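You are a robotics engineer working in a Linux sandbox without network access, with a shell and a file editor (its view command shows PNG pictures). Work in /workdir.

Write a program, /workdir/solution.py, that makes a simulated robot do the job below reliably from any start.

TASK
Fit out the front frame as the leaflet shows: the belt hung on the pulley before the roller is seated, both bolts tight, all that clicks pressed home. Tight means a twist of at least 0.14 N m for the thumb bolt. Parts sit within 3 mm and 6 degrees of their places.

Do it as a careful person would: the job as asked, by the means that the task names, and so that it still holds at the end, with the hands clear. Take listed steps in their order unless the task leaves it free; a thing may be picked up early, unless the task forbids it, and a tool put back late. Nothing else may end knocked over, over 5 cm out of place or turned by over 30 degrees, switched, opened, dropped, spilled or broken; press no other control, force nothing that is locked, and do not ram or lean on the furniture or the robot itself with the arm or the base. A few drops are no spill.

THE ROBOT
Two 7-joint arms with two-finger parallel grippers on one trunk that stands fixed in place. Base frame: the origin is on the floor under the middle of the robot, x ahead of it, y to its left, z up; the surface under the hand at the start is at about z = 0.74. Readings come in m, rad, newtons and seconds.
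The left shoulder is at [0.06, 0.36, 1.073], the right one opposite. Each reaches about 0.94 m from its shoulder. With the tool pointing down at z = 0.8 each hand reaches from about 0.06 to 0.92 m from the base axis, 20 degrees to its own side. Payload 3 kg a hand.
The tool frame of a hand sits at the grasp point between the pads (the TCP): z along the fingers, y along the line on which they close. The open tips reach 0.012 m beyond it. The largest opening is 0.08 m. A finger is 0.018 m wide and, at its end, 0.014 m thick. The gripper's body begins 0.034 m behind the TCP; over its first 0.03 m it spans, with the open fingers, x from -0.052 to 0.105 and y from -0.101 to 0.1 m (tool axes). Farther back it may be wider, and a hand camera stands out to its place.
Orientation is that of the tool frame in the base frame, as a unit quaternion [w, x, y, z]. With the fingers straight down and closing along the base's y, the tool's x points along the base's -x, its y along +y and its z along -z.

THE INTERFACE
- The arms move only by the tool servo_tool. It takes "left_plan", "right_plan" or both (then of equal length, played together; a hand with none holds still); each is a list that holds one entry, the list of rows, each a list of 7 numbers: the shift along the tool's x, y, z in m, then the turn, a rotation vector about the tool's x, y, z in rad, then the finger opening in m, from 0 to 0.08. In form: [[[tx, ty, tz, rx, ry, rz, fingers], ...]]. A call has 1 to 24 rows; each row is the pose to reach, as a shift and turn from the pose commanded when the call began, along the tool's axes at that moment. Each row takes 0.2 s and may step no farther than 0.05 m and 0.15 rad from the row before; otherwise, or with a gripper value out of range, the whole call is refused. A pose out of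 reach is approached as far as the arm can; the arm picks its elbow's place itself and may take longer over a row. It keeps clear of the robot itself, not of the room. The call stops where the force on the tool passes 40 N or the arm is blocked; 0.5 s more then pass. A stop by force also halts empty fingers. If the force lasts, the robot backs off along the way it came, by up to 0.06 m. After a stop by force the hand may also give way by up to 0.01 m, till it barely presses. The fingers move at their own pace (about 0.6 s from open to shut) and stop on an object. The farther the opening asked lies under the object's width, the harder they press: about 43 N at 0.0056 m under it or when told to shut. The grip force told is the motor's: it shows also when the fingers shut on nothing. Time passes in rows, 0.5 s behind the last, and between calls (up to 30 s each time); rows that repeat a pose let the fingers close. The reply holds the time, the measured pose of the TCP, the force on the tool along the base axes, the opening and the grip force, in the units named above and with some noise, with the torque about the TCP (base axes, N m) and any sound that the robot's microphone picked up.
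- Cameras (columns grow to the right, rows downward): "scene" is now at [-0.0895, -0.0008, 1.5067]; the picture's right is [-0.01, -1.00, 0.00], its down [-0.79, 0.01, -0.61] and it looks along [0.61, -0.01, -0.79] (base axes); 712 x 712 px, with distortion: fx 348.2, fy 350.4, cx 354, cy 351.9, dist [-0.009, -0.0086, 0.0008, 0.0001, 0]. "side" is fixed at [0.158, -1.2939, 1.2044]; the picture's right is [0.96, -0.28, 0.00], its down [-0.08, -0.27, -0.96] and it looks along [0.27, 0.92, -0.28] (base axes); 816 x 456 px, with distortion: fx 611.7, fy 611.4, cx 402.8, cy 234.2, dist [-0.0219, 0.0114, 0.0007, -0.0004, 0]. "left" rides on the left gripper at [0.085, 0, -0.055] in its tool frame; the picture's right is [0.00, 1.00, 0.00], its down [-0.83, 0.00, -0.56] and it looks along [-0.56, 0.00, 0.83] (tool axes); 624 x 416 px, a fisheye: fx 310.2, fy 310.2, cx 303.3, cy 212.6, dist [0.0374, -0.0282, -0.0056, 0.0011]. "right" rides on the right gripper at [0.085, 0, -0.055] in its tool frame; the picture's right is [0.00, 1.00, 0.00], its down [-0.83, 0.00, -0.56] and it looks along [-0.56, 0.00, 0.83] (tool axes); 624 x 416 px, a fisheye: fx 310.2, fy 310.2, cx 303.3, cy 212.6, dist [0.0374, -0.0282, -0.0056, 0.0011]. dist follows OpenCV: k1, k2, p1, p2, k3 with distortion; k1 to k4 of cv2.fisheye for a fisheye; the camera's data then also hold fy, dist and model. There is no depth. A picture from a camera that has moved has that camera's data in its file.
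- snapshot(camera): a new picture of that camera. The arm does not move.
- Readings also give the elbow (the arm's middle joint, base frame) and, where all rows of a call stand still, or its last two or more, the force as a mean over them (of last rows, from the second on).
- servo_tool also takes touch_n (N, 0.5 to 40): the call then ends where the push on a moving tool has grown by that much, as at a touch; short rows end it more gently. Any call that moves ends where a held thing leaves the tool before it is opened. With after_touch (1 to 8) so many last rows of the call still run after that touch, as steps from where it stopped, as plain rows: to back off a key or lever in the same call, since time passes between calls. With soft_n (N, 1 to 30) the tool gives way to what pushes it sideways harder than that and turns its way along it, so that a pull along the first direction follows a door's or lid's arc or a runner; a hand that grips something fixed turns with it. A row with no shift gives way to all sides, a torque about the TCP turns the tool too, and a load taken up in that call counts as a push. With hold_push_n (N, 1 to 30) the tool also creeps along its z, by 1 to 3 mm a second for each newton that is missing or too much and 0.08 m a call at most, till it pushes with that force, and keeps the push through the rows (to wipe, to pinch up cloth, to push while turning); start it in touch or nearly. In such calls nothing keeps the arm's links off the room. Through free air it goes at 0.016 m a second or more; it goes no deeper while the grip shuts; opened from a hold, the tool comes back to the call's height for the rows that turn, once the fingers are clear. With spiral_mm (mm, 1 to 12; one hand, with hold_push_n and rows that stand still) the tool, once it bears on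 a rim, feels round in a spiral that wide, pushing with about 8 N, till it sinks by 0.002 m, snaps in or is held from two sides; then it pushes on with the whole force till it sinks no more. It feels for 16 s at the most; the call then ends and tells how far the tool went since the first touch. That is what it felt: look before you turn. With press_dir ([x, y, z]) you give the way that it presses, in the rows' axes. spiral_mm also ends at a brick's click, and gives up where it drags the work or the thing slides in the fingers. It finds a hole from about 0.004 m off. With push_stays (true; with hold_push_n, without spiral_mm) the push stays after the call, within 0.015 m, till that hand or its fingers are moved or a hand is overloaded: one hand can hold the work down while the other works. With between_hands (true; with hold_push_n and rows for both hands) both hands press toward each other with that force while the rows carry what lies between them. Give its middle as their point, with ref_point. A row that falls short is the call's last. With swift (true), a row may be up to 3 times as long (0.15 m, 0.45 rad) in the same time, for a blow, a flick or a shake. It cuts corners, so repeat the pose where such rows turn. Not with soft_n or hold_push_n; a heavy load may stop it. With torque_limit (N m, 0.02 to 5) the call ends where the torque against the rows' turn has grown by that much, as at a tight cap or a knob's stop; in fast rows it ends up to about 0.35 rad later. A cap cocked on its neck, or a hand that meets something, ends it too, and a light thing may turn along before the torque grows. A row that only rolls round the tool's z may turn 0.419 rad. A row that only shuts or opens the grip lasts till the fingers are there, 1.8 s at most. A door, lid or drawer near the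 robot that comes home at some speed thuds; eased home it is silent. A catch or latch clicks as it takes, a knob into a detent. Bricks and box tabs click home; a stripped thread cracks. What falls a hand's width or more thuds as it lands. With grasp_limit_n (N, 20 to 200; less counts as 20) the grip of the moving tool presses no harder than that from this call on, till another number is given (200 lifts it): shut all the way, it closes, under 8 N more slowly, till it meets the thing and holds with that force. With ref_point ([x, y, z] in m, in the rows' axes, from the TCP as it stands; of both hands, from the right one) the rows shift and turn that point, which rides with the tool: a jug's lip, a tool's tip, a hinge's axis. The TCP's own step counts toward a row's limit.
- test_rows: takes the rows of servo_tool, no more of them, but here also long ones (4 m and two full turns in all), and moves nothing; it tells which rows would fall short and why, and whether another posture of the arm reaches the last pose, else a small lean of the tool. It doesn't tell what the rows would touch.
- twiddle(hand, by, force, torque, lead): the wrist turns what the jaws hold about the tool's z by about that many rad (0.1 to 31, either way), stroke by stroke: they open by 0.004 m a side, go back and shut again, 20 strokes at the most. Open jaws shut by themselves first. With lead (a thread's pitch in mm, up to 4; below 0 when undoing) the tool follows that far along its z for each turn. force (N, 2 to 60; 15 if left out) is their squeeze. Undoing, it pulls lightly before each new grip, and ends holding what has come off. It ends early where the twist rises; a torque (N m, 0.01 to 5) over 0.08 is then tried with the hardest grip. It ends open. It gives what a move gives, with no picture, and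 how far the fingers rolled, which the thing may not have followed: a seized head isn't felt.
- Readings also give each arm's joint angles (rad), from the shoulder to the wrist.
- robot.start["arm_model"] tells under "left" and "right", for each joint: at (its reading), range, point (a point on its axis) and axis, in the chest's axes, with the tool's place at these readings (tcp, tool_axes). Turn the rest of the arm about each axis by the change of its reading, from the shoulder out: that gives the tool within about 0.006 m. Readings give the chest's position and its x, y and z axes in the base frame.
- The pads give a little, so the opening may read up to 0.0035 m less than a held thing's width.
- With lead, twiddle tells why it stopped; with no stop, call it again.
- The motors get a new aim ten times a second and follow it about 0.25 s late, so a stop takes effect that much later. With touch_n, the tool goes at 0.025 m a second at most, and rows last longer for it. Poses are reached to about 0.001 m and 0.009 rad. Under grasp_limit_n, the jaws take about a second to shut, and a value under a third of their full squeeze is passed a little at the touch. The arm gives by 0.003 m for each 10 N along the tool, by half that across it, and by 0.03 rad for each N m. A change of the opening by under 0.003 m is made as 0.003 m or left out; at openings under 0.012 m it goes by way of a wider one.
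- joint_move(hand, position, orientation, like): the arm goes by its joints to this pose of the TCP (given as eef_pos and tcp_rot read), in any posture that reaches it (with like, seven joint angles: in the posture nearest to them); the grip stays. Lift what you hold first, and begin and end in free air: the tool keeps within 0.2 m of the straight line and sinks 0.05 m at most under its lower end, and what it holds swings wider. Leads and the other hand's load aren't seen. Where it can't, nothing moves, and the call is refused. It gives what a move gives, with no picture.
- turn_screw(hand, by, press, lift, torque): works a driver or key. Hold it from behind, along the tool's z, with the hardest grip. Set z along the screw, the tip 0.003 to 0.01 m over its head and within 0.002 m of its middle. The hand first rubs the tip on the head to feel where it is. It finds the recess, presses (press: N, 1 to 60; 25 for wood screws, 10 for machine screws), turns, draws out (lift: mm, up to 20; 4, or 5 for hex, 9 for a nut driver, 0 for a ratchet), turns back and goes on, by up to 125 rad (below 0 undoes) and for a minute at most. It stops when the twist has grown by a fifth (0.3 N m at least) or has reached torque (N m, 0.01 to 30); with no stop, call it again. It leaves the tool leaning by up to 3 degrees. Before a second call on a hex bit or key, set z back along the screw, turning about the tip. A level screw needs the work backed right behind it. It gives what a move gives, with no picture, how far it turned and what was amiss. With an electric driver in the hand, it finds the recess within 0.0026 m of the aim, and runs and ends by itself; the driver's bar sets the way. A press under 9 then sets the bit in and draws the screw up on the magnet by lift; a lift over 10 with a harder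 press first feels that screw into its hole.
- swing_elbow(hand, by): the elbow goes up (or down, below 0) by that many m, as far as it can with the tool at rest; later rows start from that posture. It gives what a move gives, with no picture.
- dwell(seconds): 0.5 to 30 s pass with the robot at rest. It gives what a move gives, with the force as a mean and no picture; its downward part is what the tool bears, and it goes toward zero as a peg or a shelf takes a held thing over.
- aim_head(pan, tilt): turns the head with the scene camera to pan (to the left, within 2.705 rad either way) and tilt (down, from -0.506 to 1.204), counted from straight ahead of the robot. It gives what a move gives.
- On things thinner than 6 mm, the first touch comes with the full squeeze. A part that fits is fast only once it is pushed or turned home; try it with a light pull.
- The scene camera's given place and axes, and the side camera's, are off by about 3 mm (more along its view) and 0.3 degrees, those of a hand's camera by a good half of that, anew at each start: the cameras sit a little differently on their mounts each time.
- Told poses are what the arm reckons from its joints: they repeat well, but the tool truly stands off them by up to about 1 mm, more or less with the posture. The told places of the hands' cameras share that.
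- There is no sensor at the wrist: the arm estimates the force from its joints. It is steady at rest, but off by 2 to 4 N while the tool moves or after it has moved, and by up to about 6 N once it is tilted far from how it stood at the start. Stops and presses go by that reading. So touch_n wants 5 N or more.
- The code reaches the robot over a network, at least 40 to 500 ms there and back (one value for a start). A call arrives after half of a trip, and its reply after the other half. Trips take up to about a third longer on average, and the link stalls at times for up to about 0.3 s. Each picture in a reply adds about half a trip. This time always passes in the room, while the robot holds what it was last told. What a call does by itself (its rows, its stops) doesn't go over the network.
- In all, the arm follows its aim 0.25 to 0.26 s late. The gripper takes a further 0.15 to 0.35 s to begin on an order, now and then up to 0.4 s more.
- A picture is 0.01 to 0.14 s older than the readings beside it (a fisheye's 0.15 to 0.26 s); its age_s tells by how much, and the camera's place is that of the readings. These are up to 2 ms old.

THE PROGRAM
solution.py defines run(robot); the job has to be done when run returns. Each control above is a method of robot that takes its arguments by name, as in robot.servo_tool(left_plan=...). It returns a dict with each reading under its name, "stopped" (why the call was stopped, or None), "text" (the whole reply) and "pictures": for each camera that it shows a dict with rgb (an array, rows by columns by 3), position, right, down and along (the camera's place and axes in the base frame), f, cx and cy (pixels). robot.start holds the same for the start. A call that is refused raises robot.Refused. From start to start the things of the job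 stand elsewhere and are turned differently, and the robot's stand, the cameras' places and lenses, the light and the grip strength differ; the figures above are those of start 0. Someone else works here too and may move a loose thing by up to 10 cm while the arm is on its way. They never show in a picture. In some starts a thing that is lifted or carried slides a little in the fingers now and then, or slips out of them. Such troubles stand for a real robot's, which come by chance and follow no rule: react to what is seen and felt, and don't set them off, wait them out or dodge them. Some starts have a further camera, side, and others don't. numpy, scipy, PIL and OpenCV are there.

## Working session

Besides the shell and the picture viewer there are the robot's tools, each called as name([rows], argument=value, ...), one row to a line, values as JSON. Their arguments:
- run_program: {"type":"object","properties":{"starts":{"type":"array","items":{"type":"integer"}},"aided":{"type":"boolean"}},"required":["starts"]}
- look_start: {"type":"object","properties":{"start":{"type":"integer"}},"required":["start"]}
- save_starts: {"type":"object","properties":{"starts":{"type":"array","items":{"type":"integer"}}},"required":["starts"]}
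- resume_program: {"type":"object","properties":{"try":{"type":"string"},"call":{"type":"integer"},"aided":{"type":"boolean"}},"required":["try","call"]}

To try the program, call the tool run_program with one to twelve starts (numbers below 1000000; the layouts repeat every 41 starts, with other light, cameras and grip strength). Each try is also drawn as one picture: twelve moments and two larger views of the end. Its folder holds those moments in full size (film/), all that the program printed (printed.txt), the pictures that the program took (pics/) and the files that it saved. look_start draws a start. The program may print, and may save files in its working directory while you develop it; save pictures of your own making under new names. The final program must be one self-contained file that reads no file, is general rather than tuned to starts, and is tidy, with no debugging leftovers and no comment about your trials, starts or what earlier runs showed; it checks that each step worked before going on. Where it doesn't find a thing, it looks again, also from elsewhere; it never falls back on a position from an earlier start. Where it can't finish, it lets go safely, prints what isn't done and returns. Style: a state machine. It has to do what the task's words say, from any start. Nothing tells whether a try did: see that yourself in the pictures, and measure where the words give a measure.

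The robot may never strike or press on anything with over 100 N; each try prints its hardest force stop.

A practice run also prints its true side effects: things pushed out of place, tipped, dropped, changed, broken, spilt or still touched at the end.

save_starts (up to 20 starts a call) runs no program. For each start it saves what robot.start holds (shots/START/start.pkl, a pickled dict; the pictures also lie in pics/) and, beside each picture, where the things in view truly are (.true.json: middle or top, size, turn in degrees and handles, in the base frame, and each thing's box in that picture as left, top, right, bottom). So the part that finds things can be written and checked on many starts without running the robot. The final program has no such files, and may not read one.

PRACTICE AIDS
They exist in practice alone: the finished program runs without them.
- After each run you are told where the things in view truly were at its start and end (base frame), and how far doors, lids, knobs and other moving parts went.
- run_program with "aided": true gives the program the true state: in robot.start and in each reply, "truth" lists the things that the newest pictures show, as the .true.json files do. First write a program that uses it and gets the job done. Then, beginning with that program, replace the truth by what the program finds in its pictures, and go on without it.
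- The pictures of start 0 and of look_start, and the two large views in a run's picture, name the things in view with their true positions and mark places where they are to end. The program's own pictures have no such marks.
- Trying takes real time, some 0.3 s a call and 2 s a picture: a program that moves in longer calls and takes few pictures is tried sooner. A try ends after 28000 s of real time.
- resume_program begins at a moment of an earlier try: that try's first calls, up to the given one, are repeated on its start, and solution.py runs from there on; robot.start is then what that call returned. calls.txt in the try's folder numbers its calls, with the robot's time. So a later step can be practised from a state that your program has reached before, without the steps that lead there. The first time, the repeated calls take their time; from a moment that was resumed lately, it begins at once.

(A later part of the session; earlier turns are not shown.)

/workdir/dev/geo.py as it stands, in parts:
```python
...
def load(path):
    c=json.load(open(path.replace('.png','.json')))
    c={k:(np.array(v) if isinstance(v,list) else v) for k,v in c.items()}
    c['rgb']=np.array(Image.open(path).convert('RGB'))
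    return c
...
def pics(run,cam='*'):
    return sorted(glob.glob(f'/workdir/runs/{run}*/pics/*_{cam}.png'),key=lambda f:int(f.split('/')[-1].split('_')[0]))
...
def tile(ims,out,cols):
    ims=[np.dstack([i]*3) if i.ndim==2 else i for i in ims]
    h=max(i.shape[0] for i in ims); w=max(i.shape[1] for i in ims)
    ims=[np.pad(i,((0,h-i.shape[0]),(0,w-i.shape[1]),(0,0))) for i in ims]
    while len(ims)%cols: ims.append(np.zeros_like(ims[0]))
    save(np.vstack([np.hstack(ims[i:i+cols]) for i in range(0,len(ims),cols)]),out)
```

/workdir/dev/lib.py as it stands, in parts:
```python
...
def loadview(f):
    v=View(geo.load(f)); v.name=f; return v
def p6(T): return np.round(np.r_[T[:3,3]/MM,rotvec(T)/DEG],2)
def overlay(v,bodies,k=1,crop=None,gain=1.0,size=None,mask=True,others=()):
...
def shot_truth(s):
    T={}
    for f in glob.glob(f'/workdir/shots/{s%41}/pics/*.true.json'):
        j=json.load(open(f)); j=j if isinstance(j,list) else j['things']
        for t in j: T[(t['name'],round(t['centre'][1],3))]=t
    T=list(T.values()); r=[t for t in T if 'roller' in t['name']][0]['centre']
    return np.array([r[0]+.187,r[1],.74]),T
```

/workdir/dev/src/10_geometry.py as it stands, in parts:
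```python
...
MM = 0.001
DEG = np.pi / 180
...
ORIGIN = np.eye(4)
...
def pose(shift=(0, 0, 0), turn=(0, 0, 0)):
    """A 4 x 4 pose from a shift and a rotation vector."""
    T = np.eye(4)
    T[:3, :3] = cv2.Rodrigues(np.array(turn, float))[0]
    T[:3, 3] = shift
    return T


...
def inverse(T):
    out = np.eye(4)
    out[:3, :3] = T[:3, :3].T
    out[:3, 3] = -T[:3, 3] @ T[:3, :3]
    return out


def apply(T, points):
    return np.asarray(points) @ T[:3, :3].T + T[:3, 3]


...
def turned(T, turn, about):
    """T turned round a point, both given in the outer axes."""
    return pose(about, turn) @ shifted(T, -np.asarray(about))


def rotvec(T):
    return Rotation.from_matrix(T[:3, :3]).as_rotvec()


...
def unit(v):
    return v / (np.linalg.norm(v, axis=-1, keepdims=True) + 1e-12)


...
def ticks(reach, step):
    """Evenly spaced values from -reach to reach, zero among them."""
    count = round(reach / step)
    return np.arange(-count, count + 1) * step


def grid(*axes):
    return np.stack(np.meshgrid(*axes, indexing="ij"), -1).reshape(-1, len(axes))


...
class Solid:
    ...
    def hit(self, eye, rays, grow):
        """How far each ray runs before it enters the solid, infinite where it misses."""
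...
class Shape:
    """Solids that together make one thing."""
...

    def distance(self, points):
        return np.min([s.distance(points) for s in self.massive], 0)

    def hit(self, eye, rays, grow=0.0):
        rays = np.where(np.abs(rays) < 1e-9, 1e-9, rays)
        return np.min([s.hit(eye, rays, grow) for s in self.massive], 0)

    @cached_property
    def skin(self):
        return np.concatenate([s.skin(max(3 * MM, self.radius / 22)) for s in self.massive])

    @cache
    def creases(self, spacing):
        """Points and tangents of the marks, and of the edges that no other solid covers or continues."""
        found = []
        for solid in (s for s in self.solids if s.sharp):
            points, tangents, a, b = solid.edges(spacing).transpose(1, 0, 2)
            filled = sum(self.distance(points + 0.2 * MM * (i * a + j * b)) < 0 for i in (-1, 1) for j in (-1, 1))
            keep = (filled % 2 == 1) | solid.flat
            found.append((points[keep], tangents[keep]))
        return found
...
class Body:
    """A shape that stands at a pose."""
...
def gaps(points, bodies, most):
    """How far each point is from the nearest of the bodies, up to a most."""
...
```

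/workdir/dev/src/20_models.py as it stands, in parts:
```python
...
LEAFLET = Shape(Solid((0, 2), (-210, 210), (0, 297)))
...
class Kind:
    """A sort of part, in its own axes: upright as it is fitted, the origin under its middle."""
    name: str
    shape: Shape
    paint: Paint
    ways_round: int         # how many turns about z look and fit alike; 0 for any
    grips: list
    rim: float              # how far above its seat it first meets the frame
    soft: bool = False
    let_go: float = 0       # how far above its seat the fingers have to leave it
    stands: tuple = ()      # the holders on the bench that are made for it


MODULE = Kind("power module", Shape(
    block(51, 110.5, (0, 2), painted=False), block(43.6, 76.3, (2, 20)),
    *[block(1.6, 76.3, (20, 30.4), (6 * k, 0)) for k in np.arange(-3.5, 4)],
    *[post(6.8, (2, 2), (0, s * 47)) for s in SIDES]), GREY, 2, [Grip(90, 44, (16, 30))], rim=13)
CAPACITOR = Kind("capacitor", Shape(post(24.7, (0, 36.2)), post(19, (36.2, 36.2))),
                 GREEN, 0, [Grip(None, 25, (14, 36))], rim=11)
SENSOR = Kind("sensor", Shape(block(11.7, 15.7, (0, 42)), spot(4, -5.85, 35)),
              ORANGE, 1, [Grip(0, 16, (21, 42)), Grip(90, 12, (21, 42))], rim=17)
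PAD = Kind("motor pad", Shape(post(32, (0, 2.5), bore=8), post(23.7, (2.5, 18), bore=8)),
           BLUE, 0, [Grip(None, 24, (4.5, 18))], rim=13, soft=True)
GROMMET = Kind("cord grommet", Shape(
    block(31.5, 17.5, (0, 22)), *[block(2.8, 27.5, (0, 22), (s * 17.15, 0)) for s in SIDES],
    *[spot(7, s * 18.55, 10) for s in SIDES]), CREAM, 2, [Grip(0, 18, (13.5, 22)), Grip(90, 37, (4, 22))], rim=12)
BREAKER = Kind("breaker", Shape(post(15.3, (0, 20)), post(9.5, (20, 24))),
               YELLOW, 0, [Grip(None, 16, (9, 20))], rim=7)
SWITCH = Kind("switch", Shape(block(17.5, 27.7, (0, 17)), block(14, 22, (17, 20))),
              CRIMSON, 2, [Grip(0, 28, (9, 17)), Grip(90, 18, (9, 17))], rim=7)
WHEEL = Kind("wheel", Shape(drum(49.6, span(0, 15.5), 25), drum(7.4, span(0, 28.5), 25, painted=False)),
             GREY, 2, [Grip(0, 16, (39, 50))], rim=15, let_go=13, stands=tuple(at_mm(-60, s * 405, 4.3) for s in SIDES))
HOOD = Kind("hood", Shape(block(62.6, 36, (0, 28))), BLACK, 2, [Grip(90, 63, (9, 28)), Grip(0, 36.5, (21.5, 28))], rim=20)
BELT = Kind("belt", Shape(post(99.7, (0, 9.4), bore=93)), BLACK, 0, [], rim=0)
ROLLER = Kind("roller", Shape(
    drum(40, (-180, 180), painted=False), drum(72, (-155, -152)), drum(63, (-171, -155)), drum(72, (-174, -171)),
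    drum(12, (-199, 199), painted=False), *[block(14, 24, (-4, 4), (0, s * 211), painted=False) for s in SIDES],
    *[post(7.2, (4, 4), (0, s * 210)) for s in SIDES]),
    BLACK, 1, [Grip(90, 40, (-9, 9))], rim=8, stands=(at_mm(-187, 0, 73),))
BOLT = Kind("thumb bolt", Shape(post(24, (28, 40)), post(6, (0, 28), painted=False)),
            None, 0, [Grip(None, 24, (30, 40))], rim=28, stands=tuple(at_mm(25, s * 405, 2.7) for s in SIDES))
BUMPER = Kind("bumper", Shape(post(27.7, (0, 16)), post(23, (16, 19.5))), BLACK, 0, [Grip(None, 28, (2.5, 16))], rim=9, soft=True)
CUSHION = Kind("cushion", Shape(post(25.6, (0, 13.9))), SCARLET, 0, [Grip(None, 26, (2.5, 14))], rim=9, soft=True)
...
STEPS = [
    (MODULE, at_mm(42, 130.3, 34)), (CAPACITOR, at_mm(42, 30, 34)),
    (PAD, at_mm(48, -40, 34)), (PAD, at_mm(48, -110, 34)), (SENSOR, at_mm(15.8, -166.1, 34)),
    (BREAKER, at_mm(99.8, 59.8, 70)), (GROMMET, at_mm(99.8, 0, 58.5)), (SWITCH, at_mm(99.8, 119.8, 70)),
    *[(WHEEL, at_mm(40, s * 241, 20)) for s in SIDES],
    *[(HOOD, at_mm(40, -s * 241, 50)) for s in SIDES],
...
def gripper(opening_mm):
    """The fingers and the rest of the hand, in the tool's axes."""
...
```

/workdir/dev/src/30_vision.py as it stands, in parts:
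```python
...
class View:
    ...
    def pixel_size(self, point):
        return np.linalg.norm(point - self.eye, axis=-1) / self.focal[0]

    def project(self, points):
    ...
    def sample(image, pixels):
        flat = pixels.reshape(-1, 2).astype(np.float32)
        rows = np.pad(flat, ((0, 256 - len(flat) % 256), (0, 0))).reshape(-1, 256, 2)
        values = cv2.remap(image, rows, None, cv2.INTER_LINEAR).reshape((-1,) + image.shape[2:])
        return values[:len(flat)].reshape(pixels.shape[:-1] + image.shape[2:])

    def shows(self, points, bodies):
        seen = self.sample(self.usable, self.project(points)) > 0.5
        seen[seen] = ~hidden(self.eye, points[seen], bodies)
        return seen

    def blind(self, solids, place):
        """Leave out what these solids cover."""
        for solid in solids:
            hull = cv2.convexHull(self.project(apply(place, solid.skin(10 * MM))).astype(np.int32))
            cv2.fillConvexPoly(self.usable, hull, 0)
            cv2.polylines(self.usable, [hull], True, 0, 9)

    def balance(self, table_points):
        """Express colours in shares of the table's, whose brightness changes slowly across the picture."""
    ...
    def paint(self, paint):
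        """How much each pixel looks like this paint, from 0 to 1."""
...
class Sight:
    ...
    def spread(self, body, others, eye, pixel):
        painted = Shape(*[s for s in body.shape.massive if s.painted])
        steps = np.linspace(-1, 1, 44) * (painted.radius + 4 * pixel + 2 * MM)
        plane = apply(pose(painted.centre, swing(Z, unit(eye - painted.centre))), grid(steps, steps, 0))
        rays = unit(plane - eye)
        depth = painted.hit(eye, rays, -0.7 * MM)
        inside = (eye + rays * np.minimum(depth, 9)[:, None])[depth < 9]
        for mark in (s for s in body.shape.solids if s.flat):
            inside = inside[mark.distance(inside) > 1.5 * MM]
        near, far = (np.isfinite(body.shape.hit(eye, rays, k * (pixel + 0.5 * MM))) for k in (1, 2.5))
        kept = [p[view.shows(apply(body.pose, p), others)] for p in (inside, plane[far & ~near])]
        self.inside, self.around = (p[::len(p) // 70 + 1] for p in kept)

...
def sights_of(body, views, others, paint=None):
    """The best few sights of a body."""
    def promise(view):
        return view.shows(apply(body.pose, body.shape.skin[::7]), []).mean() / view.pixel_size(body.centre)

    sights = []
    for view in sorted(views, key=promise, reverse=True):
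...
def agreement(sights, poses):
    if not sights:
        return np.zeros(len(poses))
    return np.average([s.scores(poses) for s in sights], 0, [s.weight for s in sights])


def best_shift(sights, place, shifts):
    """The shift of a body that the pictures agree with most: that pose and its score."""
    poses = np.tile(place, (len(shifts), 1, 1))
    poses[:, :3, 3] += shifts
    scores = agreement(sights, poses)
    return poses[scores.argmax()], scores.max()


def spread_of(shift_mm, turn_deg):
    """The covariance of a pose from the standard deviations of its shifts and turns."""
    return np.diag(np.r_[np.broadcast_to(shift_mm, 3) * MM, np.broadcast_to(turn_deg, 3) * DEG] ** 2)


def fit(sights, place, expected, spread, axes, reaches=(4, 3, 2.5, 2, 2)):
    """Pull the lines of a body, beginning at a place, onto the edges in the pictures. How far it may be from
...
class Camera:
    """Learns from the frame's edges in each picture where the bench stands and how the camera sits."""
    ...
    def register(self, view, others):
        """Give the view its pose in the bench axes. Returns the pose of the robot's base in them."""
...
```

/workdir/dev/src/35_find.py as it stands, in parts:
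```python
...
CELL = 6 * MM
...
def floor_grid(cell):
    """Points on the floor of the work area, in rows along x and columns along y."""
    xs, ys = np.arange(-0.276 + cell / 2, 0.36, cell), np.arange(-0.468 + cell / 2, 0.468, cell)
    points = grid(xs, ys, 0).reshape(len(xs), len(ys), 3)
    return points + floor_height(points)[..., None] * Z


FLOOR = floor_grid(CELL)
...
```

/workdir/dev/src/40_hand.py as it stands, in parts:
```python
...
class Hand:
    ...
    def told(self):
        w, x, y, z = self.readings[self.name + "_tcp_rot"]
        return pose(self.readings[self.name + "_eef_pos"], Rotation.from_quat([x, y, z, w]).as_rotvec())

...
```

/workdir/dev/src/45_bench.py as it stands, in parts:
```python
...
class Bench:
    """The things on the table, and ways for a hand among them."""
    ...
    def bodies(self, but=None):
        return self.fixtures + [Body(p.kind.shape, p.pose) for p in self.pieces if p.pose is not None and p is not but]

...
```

View /tmp/a.png

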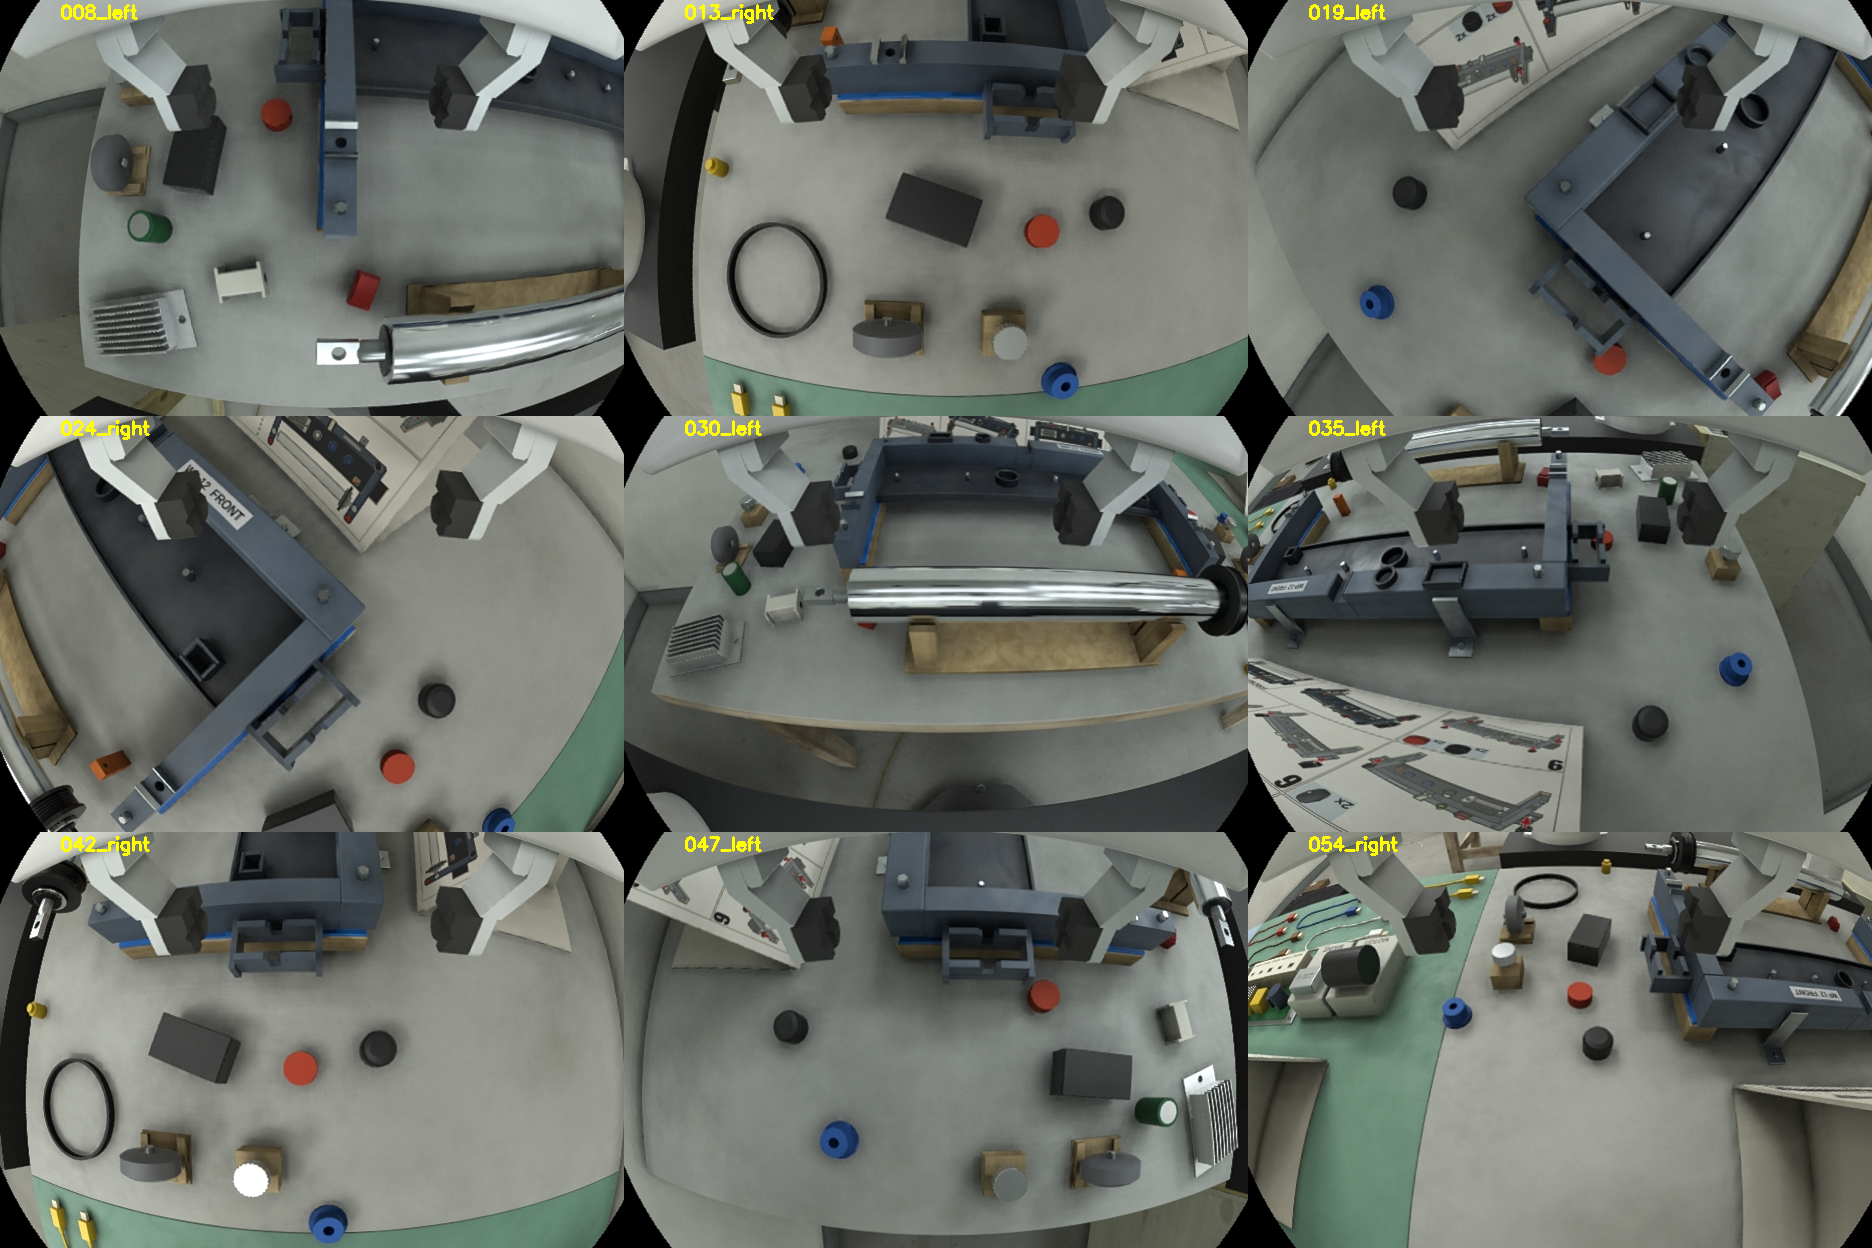

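```bash
cd /workdir/dev; cat >> src/35_find.py <<'EOF'


def likely_places(kind, lying, views, others):
    """Points of the floor where the views show a patch of a kind's paint in about its size, the likeliest first."""
    painted = Body(kind.shape.painted, lying)
    floor, total, weight = floor_grid(CELL / 2), 0, 0.5
    for view in views:
        seen = view.shows(FLOOR + painted.centre[2] * Z, others) / (view.pixel_size(FLOOR) / MM) ** 2
        seen = cv2.resize(seen, floor.shape[1::-1]) * 10
        total += seen * view.sample(view.paint(kind.paint), view.project(floor + painted.centre[2] * Z))
        weight += seen
    steps = ticks(painted.shape.radius + 12 * MM, CELL / 2)
    cells = grid(steps, steps, 0)
    ring = np.round(np.linalg.norm(cells, axis=1) / (1.5 * MM)).astype(int)
    kernel = np.zeros(len(cells))
    inner, outer = (np.isfinite(painted.hit(9 * Z, unit(cells - 9 * Z), grow)) for grow in (0.5 * MM, 9 * MM))
    for area, worth in (inner, 1), (outer & ~inner, -0.6):
        kernel += worth * (np.bincount(ring, area) / np.maximum(np.bincount(ring), 1))[ring] / area.sum()
    response = cv2.filter2D(total / weight, -1, kernel.reshape(len(steps), -1), borderType=cv2.BORDER_CONSTANT)
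    peaks = (response == cv2.dilate(response, np.ones((7, 7)))) & (response > 0.08)
    places = floor[peaks][np.argsort(-response[peaks])]
    likely_places.dbg = np.sort(response[peaks])[::-1]  #DBG
    return [p for p in places[:12] if gaps(apply(lying, painted.shape.centre[None]) + p, others, 5 * MM)[0] > 3 * MM]


def settle(kind, guess, views, others, reach, yaws=(0,)):
    """Where near a guess a part rests, shifted by up to reach and turned by about one of the yaws.
    Returns its pose, how well the views agree with it and how much of it they show."""
    def sights_at(place):
        return sights_of(Body(kind.shape, place), views, others, kind.paint)

    place = guess
    for steps, turns in (ticks(reach, 1.5 * MM), yaws), (ticks(2 * MM, 1 * MM), ticks(8, 4) * DEG):
        tries = [turned(place, yaw * Z, apply(place, kind.shape.centre)) for yaw in ((0,) if kind.spins(place) else turns)]
        place, _ = max((best_shift(sights_at(T), T, grid(steps, steps, 0)) for T in tries), key=lambda result: result[1])
    sights = sights_at(place)
    spread = spread_of((2, 2, 0.2), (0.1, 0.1, 0.01 if kind.spins(place) else 4))
    place, _ = fit(sights, place, place, spread, pose(apply(place, kind.shape.centre)))
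    return place, agreement(sights, [place])[0], max((s.share for s in sights), default=0)
EOF
python - <<'EOF'
p='/workdir/dev/src/10_geometry.py'; s=open(p).read()
s=s.replace('''    @cached_property
    def skin(self):''','''    @cached_property
    def painted(self):
        return Shape(*[s for s in self.massive if s.painted])

    @cached_property
    def skin(self):''')
open(p,'w').write(s)
p='/workdir/dev/src/30_vision.py'; s=open(p).read()
s=s.replace("painted = Shape(*[s for s in body.shape.massive if s.painted])","painted = body.shape.painted")
s=s.replace('''        return view.shows(apply(body.pose, body.shape.skin[::7]), []).mean() / view.pixel_size(body.centre)

    sights = []''','''        return view.shows(points, []).mean() / view.pixel_size(body.centre)

    sights, points = [], apply(body.pose, body.shape.skin[::len(body.shape.skin) // 60 + 1])''')
open(p,'w').write(s)
p='/workdir/dev/src/20_models.py'; s=open(p).read()
s=s.replace('''    stands: tuple = ()      # the holders on the bench that are made for it
''','''    stands: tuple = ()      # the holders on the bench that are made for it

    def spins(self, place):
        """Whether a turn about the vertical makes no difference to it at this pose."""
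        return self.ways_round == 0 and abs(place[2, 2]) > 0.98
''')
open(p,'w').write(s)
EOF
cat >> lib.py <<'EOF'
def survey_views(run):
    lf,out=pickle.load(open(f'/workdir/runs/{run}/survey.pkl','rb'))
    bench=Bench(); bench.fixtures+=[Body(ROLLER.shape,ROLLER.stands[0]),Body(LEAFLET,lf)]
    views=[]
    for f,(n,vp,hp) in zip(geo.pics(run,'[lr]*')[2:],out):
        v=loadview(f); v.pose=vp; v.blind(gripper(80)[0].solids,hp)
        table = FLOOR[::2, ::2].reshape(-1, 3) * (1, 1, 0) + 2 * MM * Z
        v.balance(table[v.shows(table, bench.bodies())]); views.append(v)
    return bench,views
def truth_err(s,kind,T):
    o,tr=shot_truth(s); c=[t for t in tr if kind.name.split()[-1] == t['name'].split()[-1]]
    if not c: return None
    t=min(c,key=lambda t:np.linalg.norm((np.array(t['centre'])-o-T[:3,3])[:2]))
    return np.round(np.r_[(T[:3,3]-np.array(t['centre'])+o)[:2]/MM, 0 if kind.ways_round==0 else (rotvec(T)[2]/DEG-t['yaw']-90+90)%180-90],1)
EOF
cat > t8.py <<'EOF'
from lib import *
for s in map(int,sys.argv[2:]):
    bench,views=survey_views(f'010_start{s}'); views=views[:int(sys.argv[1])]
    print('start',s)
    for kind in (WHEEL,BOLT):
        for st in kind.stands:
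            T,sc,sh=settle(kind,st,views,bench.bodies(),3*MM); print(f'{kind.name:13s}',p6(inverse(st)@T),round(sc,2),round(sh,2)); bench.fixtures.append(Body(kind.shape,T))
    for kind in (HOOD,MODULE,BELT,CAPACITOR,PAD,GROMMET,BUMPER,BREAKER,CUSHION,SENSOR,SWITCH):
        t=time.time(); ps=likely_places(kind,ORIGIN,views,bench.bodies()); t1=time.time()-t; line=''
        n=sum(k is kind for k,_ in STEPS)
        for i,p in enumerate(ps[:n+2]):
            T,sc,sh=settle(kind,pose(p),views,bench.bodies(),5*MM+kind.shape.radius/6,np.arange(0,180,15)*DEG)
            e=truth_err(s,kind,T)
            line+=f' | {sc:.2f} {sh:.1f} {p6(T)[[0,1,5]].round() if e is None or abs(e[:2]).max()>15 else e}'
            if i<n and sc>1: bench.fixtures.append(Body(kind.shape,T))
        print(f'{kind.name:13s}',likely_places.dbg[:n+2],line,round(t1,1),round(time.time()-t,1))
EOF
OMP_NUM_THREADS=1 python t8.py 5 2 3 4 18
```

```text
start 2Traceback (most recent call last):
  File "/workdir/dev/t8.py", line 7, in <module>
    T,sc,sh=settle(kind,st,views,bench.bodies(),3*MM); print(f'{kind.name:13s}',p6(inverse(st)@T),round(sc,2),round(sh,2)); bench.fixtures.append(Body(kind.shape,T))
            ~~~~~~^^^^^^^^^^^^^^^^^^^^^^^^^^^^^^^^^^^
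  File "/workdir/dev/src/35_find.py", line 91, in settle
    place, _ = max((best_shift(sights_at(T), T, grid(steps, steps, 0)) for T in tries), key=lambda result: result[1])
               ~~~^^^^^^^^^^^^^^^^^^^^^^^^^^^^^^^^^^^^^^^^^^^^^^^^^^^^^^^^^^^^^^^^^^^^^^^^^^^^^^^^^^^^^^^^^^^^^^^^^^^
  File "/workdir/dev/src/35_find.py", line 91, in <genexpr>
    place, _ = max((best_shift(sights_at(T), T, grid(steps, steps, 0)) for T in tries), key=lambda result: result[1])
                               ~~~~~~~~~^^^
  File "/workdir/dev/src/35_find.py", line 86, in sights_at
    return sights_of(Body(kind.shape, place), views, others, kind.paint)
  File "/workdir/dev/src/30_vision.py", line 171, in sights_of
    sights.append(Sight(view, body, others, paint))
                  ~~~~~^^^^^^^^^^^^^^^^^^^^^^^^^^^
  File "/workdir/dev/src/30_vision.py", line 134, in __init__
    self.spread(body, others, eye, pixel)
    ~~~~~~~~~~~^^^^^^^^^^^^^^^^^^^^^^^^^^
  File "/workdir/dev/src/30_vision.py", line 146, in spread
    kept = [p[view.shows(apply(body.pose, p), others)] for p in (inside, plane[far & ~near])]
              ^^^^
NameError: name 'view' is not defined. Did you mean: 'self.view'?
```

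```bash
cd /workdir/dev; sed -i 's/kept = \[p\[view.shows/kept = [p[self.view.shows/' src/30_vision.py; export OMP_NUM_THREADS=1; python t8.py 5 2 3 > /tmp/o1 2>&1 & python t8.py 5 4 18 >/tmp/o2 2>&1; wait; cat /tmp/o1 /tmp/o2
```

```text
start 2
wheel         [-0.1  -0.44 -0.06  0.01  0.    4.13] 1.3 1.0
wheel         [-0.13 -1.29  0.    0.    0.   -0.46] 1.22 1.0
thumb bolt    [-0.09 -0.25  0.02  0.   -0.    0.  ] 1.43 0.96
thumb bolt    [-0.55  0.02 -0.04 -0.    0.    0.  ] 0.91 0.76
hood          [0.58 0.48 0.43 0.42]  | 1.85 1.0 [ 0.2 -0.6  0.1] | 0.58 0.7 [  65. -175.   91.] | 1.50 1.0 [-0.4  0.3  0.4] | 0.91 1.0 [  65. -112.   90.] 0.1 2.1
power module  [0.45 0.42 0.42]  | 0.69 0.9 [  44. -140.   69.] | 0.74 0.8 [126.  85.  -3.] | 0.67 0.8 [125. 178.  11.] 0.1 2.9
belt          [0.72 0.32 0.32]  | 1.76 1.0 [-0.2  0.4  0. ] | 0.57 0.7 [  48. -151.   -0.] | 0.57 0.8 [43. 65.  0.] 0.1 0.4
capacitor     [0.38 0.23 0.22]  | 1.44 1.0 [-0.4 -0.5  0. ] | 0.30 0.9 [  73. -189.   -0.] | 0.48 0.7 [-279.  460.    0.] 0.1 0.2
motor pad     [0.68 0.58 0.18 0.08]  | 1.60 1.0 [ 0.2 -0.2  0. ] | 1.41 0.7 [-0.7  0.4  0. ] | 0.17 0.9 [ 73. 186.  -0.] 0.1 0.3
cord grommet  [0.53 0.47 0.45]  | 1.04 0.6 [ 203. -189.  169.] | 0.99 0.6 [ 214. -305.   90.] | 0.67 0.8 [ -98. -434.  163.] 0.1 0.6
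bumper        [0.71 0.64 0.62 0.61]  | 1.48 1.0 [0.1 0.4 0. ] | 1.51 1.0 [-0.2  0.4  0. ] | 0.71 0.6 [104. 141.   0.] | 0.54 1.0 [  62. -180.    0.] 0.1 0.4
breaker       [0.76 0.21 0.18]  | 1.53 1.0 [-171. -246.    0.] | 0.36 0.8 [-161.  128.    0.] | 0.67 0.3 [-163.  -93.    0.] 0.1 0.3
cushion       [0.81 0.64 0.34 0.25]  | 1.83 1.0 [0.3 0.4 0. ] | 1.66 0.4 [ 0.3 -0.4  0. ] | 0.58 1.0 [ -72. -143.    0.] | 0.58 0.7 [-171.  195.   -0.] 0.1 0.4
sensor        [0.67 0.38 0.28]  | 1.62 1.0 [ -78. -147.   41.] | 0.51 0.3 [  65. -273.  158.] | 0.34 1.0 [108. 299. -10.] 0.1 1.3
switch        [0.24 0.24 0.21]  | 0.78 0.6 [-162.  197.  124.] 0.1 0.5
start 3
wheel         [ 0.07  0.93 -0.05  0.01  0.    1.96] 1.32 1.0
wheel         [ 0.09  0.28  0.01 -0.   -0.    1.05] 1.43 1.0
thumb bolt    [ 3.16  3.93 -0.02  0.   -0.    0.  ] 0.49 0.25
thumb bolt    [-0.57  0.1  -0.03 -0.    0.    0.  ] 1.42 1.0
hood          [0.6  0.53 0.49 0.48]  | 1.68 0.9 [ 0.3 -0.1 -0.7] | 1.77 1.0 [0.3 0.  0.1] | 0.83 0.6 [  65. -173.   90.] | 0.83 0.7 [  65. -115.   90.] 0.1 1.7
power module  [0.44 0.42 0.41]  | 0.59 0.9 [  34. -141.   38.] | 0.77 1.0 [ 25. 101.   0.] | 0.81 0.9 [ 24. -93.   4.] 0.1 3.1
belt          [0.77 0.33 0.24]  | 1.89 1.0 [0.7 1.  0. ] | 0.78 0.6 [  46. -147.   -0.] | 0.52 0.6 [ 48. -70.   0.] 0.1 0.4
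capacitor     [0.46 0.23 0.21]  | 1.53 1.0 [ 0.3 -0.3  0. ] | 0.48 1.0 [-276. -438.    0.] | 0.21 1.0 [-276. -386.   -0.] 0.1 0.1
motor pad     [0.73 0.72 0.1  0.09]  | 1.62 1.0 [0.3 0.  0. ] | 1.55 1.0 [-1.1  0.2  0. ] 0.1 0.1
cord grommet  [0.48 0.44 0.44]  | 1.33 1.0 [-0.2 -0.5  0.4] | 1.15 0.6 [ 184. -168.   11.] | 0.79 0.8 [183. -73.  87.] 0.1 0.8
bumper        [0.86 0.83 0.62 0.57]  | 1.83 1.0 [-0.8 -0.4  0. ] | 1.78 1.0 [0.3 0.4 0. ] | 0.56 1.0 [  64. -177.   -0.] | 0.86 1.0 [  23. -170.   -0.] 0.1 0.3
breaker       [0.74 0.27 0.18]  | 1.40 1.0 [-239. -274.   -0.] | 0.75 1.0 [-129. -160.   -0.] | 0.27 0.7 [ -49. -390.   -0.] 0.1 0.2
cushion       [0.84 0.79 0.59 0.43]  | 1.83 1.0 [-0.7 -0.3  0. ] | 1.82 1.0 [-0.2 -0.7  0. ] | 1.13 1.0 [-156.  190.   -0.] | 0.73 1.0 [-129. -165.   -0.] 0.1 0.4
sensor        [0.66 0.41 0.36]  | 1.67 1.0 [-123. -163.   -7.] | 0.50 0.7 [ -8. 258.  14.] | 0.56 0.8 [  57. -320.   45.] 0.1 1.4
switch        [0.58 0.26 0.22]  | 1.59 1.0 [-157.  188.   71.] 0.1 0.6
start 4
wheel         [-0.16 -0.33 -0.07  0.01  0.    1.72] 1.31 1.0
wheel         [-0.1  -0.8  -0.04  0.01 -0.   -0.26] 1.24 1.0
thumb bolt    [-0.4  -0.57  0.01  0.   -0.   -0.  ] 1.25 0.96
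thumb bolt    [-0.24 -0.07 -0.03 -0.    0.    0.  ] 1.4 0.98
hood          [0.6  0.44 0.43 0.42]  | 1.79 1.0 [ 0.2 -0.5  0.5] | 0.56 0.6 [ 67. 174.  87.] | 0.68 0.9 [21. 29. 90.] | 0.63 1.0 [ 65. -45.  90.] 0.1 1.7
power module  [0.47 0.43 0.4 ]  | 0.66 1.0 [  35. -142.   22.] | 0.72 1.0 [ -43. -320.   82.] | 0.76 1.0 [ 26. -79.   0.] 0.1 2.9
belt          [0.68 0.31 0.31]  | 1.85 1.0 [0.2 0.4 0. ] | 0.70 0.7 [  46. -140.   -0.] | 0.58 0.8 [ 41. 127.   0.] 0.1 0.4
capacitor     [0.34 0.22 0.22]  | 1.36 1.0 [-0.  -0.7  0. ] | 0.43 0.8 [-277.  458.   -0.] | 0.34 0.9 [  73. -190.    0.] 0.1 0.2
motor pad     [0.68 0.62 0.11]  | 1.60 1.0 [-0.5 -0.3  0. ] | 1.56 1.0 [0.1 0.2 0. ] | 0.18 0.5 [ 73. 198.  -0.] 0.1 0.3
cord grommet  [0.55 0.5  0.5 ]  | 0.64 0.4 [228. -26.   5.] | 0.72 1.0 [ 213. -110.   87.] | 0.92 0.6 [236. 115. 122.] 0.1 0.8
bumper        [0.85 0.83 0.72 0.57]  | 1.79 1.0 [-0.1  0.4  0. ] | 1.74 1.0 [-0.1 -0.4  0. ] | 0.61 0.9 [  70. -189.    0.] | 0.63 0.8 [  14. -188.    0.] 0.1 0.3
breaker       [0.7  0.23 0.22]  | 1.38 1.0 [-205. -289.   -0.] | 0.61 1.0 [-132. -290.   -0.] | 0.28 0.3 [-154.  123.   -0.] 0.1 0.3
cushion       [0.87 0.86 0.53 0.31]  | 1.85 1.0 [-0.5  0.4  0. ] | 1.87 1.0 [-0.4 -0.1  0. ] | 1.19 0.8 [-182.  225.   -0.] | 0.58 1.0 [-137. -293.   -0.] 0.1 0.3
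sensor        [0.58 0.4  0.38]  | 1.59 1.0 [-133. -290.  163.] | 0.73 0.7 [-17. 268. 128.] | 0.51 0.8 [  18. -272.  159.] 0.1 1.2
switch        [0.52 0.28 0.21]  | 1.23 0.8 [-180.  222.   72.] 0.1 0.4
start 18
wheel         [ 0.29  0.64  0.05  0.02 -0.    0.19] 1.22 1.0
wheel         [ 0.03 -0.89 -0.01  0.02  0.    0.06] 1.15 1.0
thumb bolt    [-0.14  0.2  -0.04  0.   -0.   -0.  ] 1.46 1.0
thumb bolt    [-0.02  0.23 -0.01 -0.    0.   -0.  ] 1.23 0.96
hood          [0.61 0.51 0.49 0.48]  | 1.74 1.0 [-0.  -0.4  0.1] | 1.53 1.0 [-0.2 -0.1 -0. ] | 0.62 0.5 [  58. -181.   -0.] | 0.52 0.8 [ 52. 185.  -1.] 0.1 2.1
power module  [0.42 0.42 0.41]  | 0.80 0.5 [ 58. 237.  91.] | 0.61 0.9 [ 65. -49.  -5.] | 0.68 1.0 [ 24. -44.  -0.] 0.1 2.9
belt          [0.74 0.33 0.26]  | 1.87 1.0 [ 0.3 -0.   0. ] | 0.56 0.8 [ 45. 151.  -0.] | 0.41 0.8 [  41. -149.   -0.] 0.1 0.4
capacitor     [0.44 0.32 0.27]  | 1.48 1.0 [0.3 0.1 0. ] | 0.52 1.0 [-275. -222.   -0.] | 0.47 0.9 [-272. -182.   -0.] 0.1 0.2
motor pad     [0.68 0.66 0.13 0.1 ]  | 1.57 1.0 [-0.6 -0.6  0. ] | 1.59 1.0 [0.5 0.5 0. ] | 0.09 0.6 [ 76. 199.  -0.] | 0.14 1.0 [  72. -164.    0.] 0.1 0.3
cord grommet  [0.49 0.49 0.49]  | 0.79 0.6 [208.  82. 171.] | 0.82 0.6 [203. -58. 177.] | 0.60 1.0 [196.  -3.  83.] 0.1 1.0
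bumper        [0.81 0.75 0.62 0.57]  | 1.68 1.0 [-0.3 -0.2  0. ] | 1.61 1.0 [ 0.3 -0.3  0. ] | 0.88 1.0 [-277. -220.   -0.] | 0.55 1.0 [ 63. 181.  -0.] 0.1 0.3
breaker       [0.76 0.25 0.16]  | 1.50 1.0 [-173. -318.   -0.] | 0.73 1.0 [-125. -274.   -0.] | 0.23 0.8 [-171.  -56.   -0.] 0.1 0.2
cushion       [0.79 0.78 0.58 0.32]  | 1.72 1.0 [ 0.4 -0.6  0. ] | 1.76 1.0 [-0.8 -0.7  0. ] | 1.00 1.0 [-153.  280.   -0.] | 0.72 1.0 [-122. -271.    0.] 0.1 0.3
sensor        [0.69 0.39 0.32]  | 1.66 1.0 [-124. -274.  159.] | 0.50 0.8 [ -36. -347.  167.] | 0.33 0.9 [ 32. 299. 100.] 0.1 1.0
switch        [0.6  0.27 0.2 ]  | 1.43 1.0 [-151.  279.  120.] 0.1 0.3
```

```bash
cd /workdir/dev; cat >> lib.py <<'EOF'
LENS=pose([.085,0,-.055])@pose(turn=-np.arcsin(.559)*Y)@pose(turn=np.pi/2*Z)
def old_survey(run):
    import os
    fn=f'/tmp/old_{run}.pkl'; bench=Bench(); bench.fixtures+=[Body(ROLLER.shape,ROLLER.stands[0])]
    known=pickle.load(open(fn,'rb')) if os.path.exists(fn) else {}
    views=[]
    for h in ('left','right'):
        cam=Camera(pose([.5,-.015,.74]),spread_of((3,3,1),(.08,.08,.3)),spread_of((1.5,1.5,3),.2))
        for f in geo.pics(run,h)[1:]:
            v=loadview(f); v.blind(gripper(80)[0].solids,v.told@inverse(LENS@cam.mount))
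            if f in known: v.pose=known[f]
            else: cam.register(v,bench.bodies()[1:]); known[f]=v.pose
            table = FLOOR[::2, ::2].reshape(-1, 3) * (1, 1, 0) + 2 * MM * Z
            v.balance(table[v.shows(table, bench.bodies())]); views.append(v)
    pickle.dump(known,open(fn,'wb'))
    return bench,views
def crops(body,views,others,n=6,size=300,lines=True,gain=1.2):
    vs=sorted([v for v in views if v.shows(apply(body.pose,body.shape.skin[::9]),others).mean()>.7],key=lambda v:v.pixel_size(body.centre))[:n]
    return [overlay(v,[body] if lines else [],min(8,size*v.pixel_size(body.centre)/body.shape.radius/2.5),body.centre,gain,(size,size)) for v in vs]
EOF
cat > t9.py <<'EOF'
from lib import *
bench,views=old_survey('005'); b2,v2=old_survey('004'); views+=v2
T,sc,sh=settle(SWITCH,pose([-.2224,.2551,0],70*DEG*Z),views,bench.bodies(),3*MM); print(p6(T),sc,sh)
b=Body(SWITCH.shape,T)
ims=crops(b,views,bench.bodies(),6,300,False)+crops(b,views,bench.bodies(),6,300)
for f,u,w in (('010',(555,178),22),('010',(473,255),20),('008',(569,180),22),('013',(1177-624,178),22),('013',(1099-624,255),20),('015',(1490-1248,330),20)):
    im=geo.load(f'/workdir/runs/003_start0/pics/{f}_left.png')['rgb'][::-1,::-1]
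    ims.append(cv2.resize(im[u[1]-w:u[1]+w,u[0]-w:u[0]+w],(300,300),interpolation=cv2.INTER_CUBIC))
tile(ims,'/tmp/a.png',6)
EOF
OMP_NUM_THREADS=1 python t9.py
```

```text
[-222.63  255.     -0.07   -0.      0.     69.98] 1.318233802056727 1.0
```

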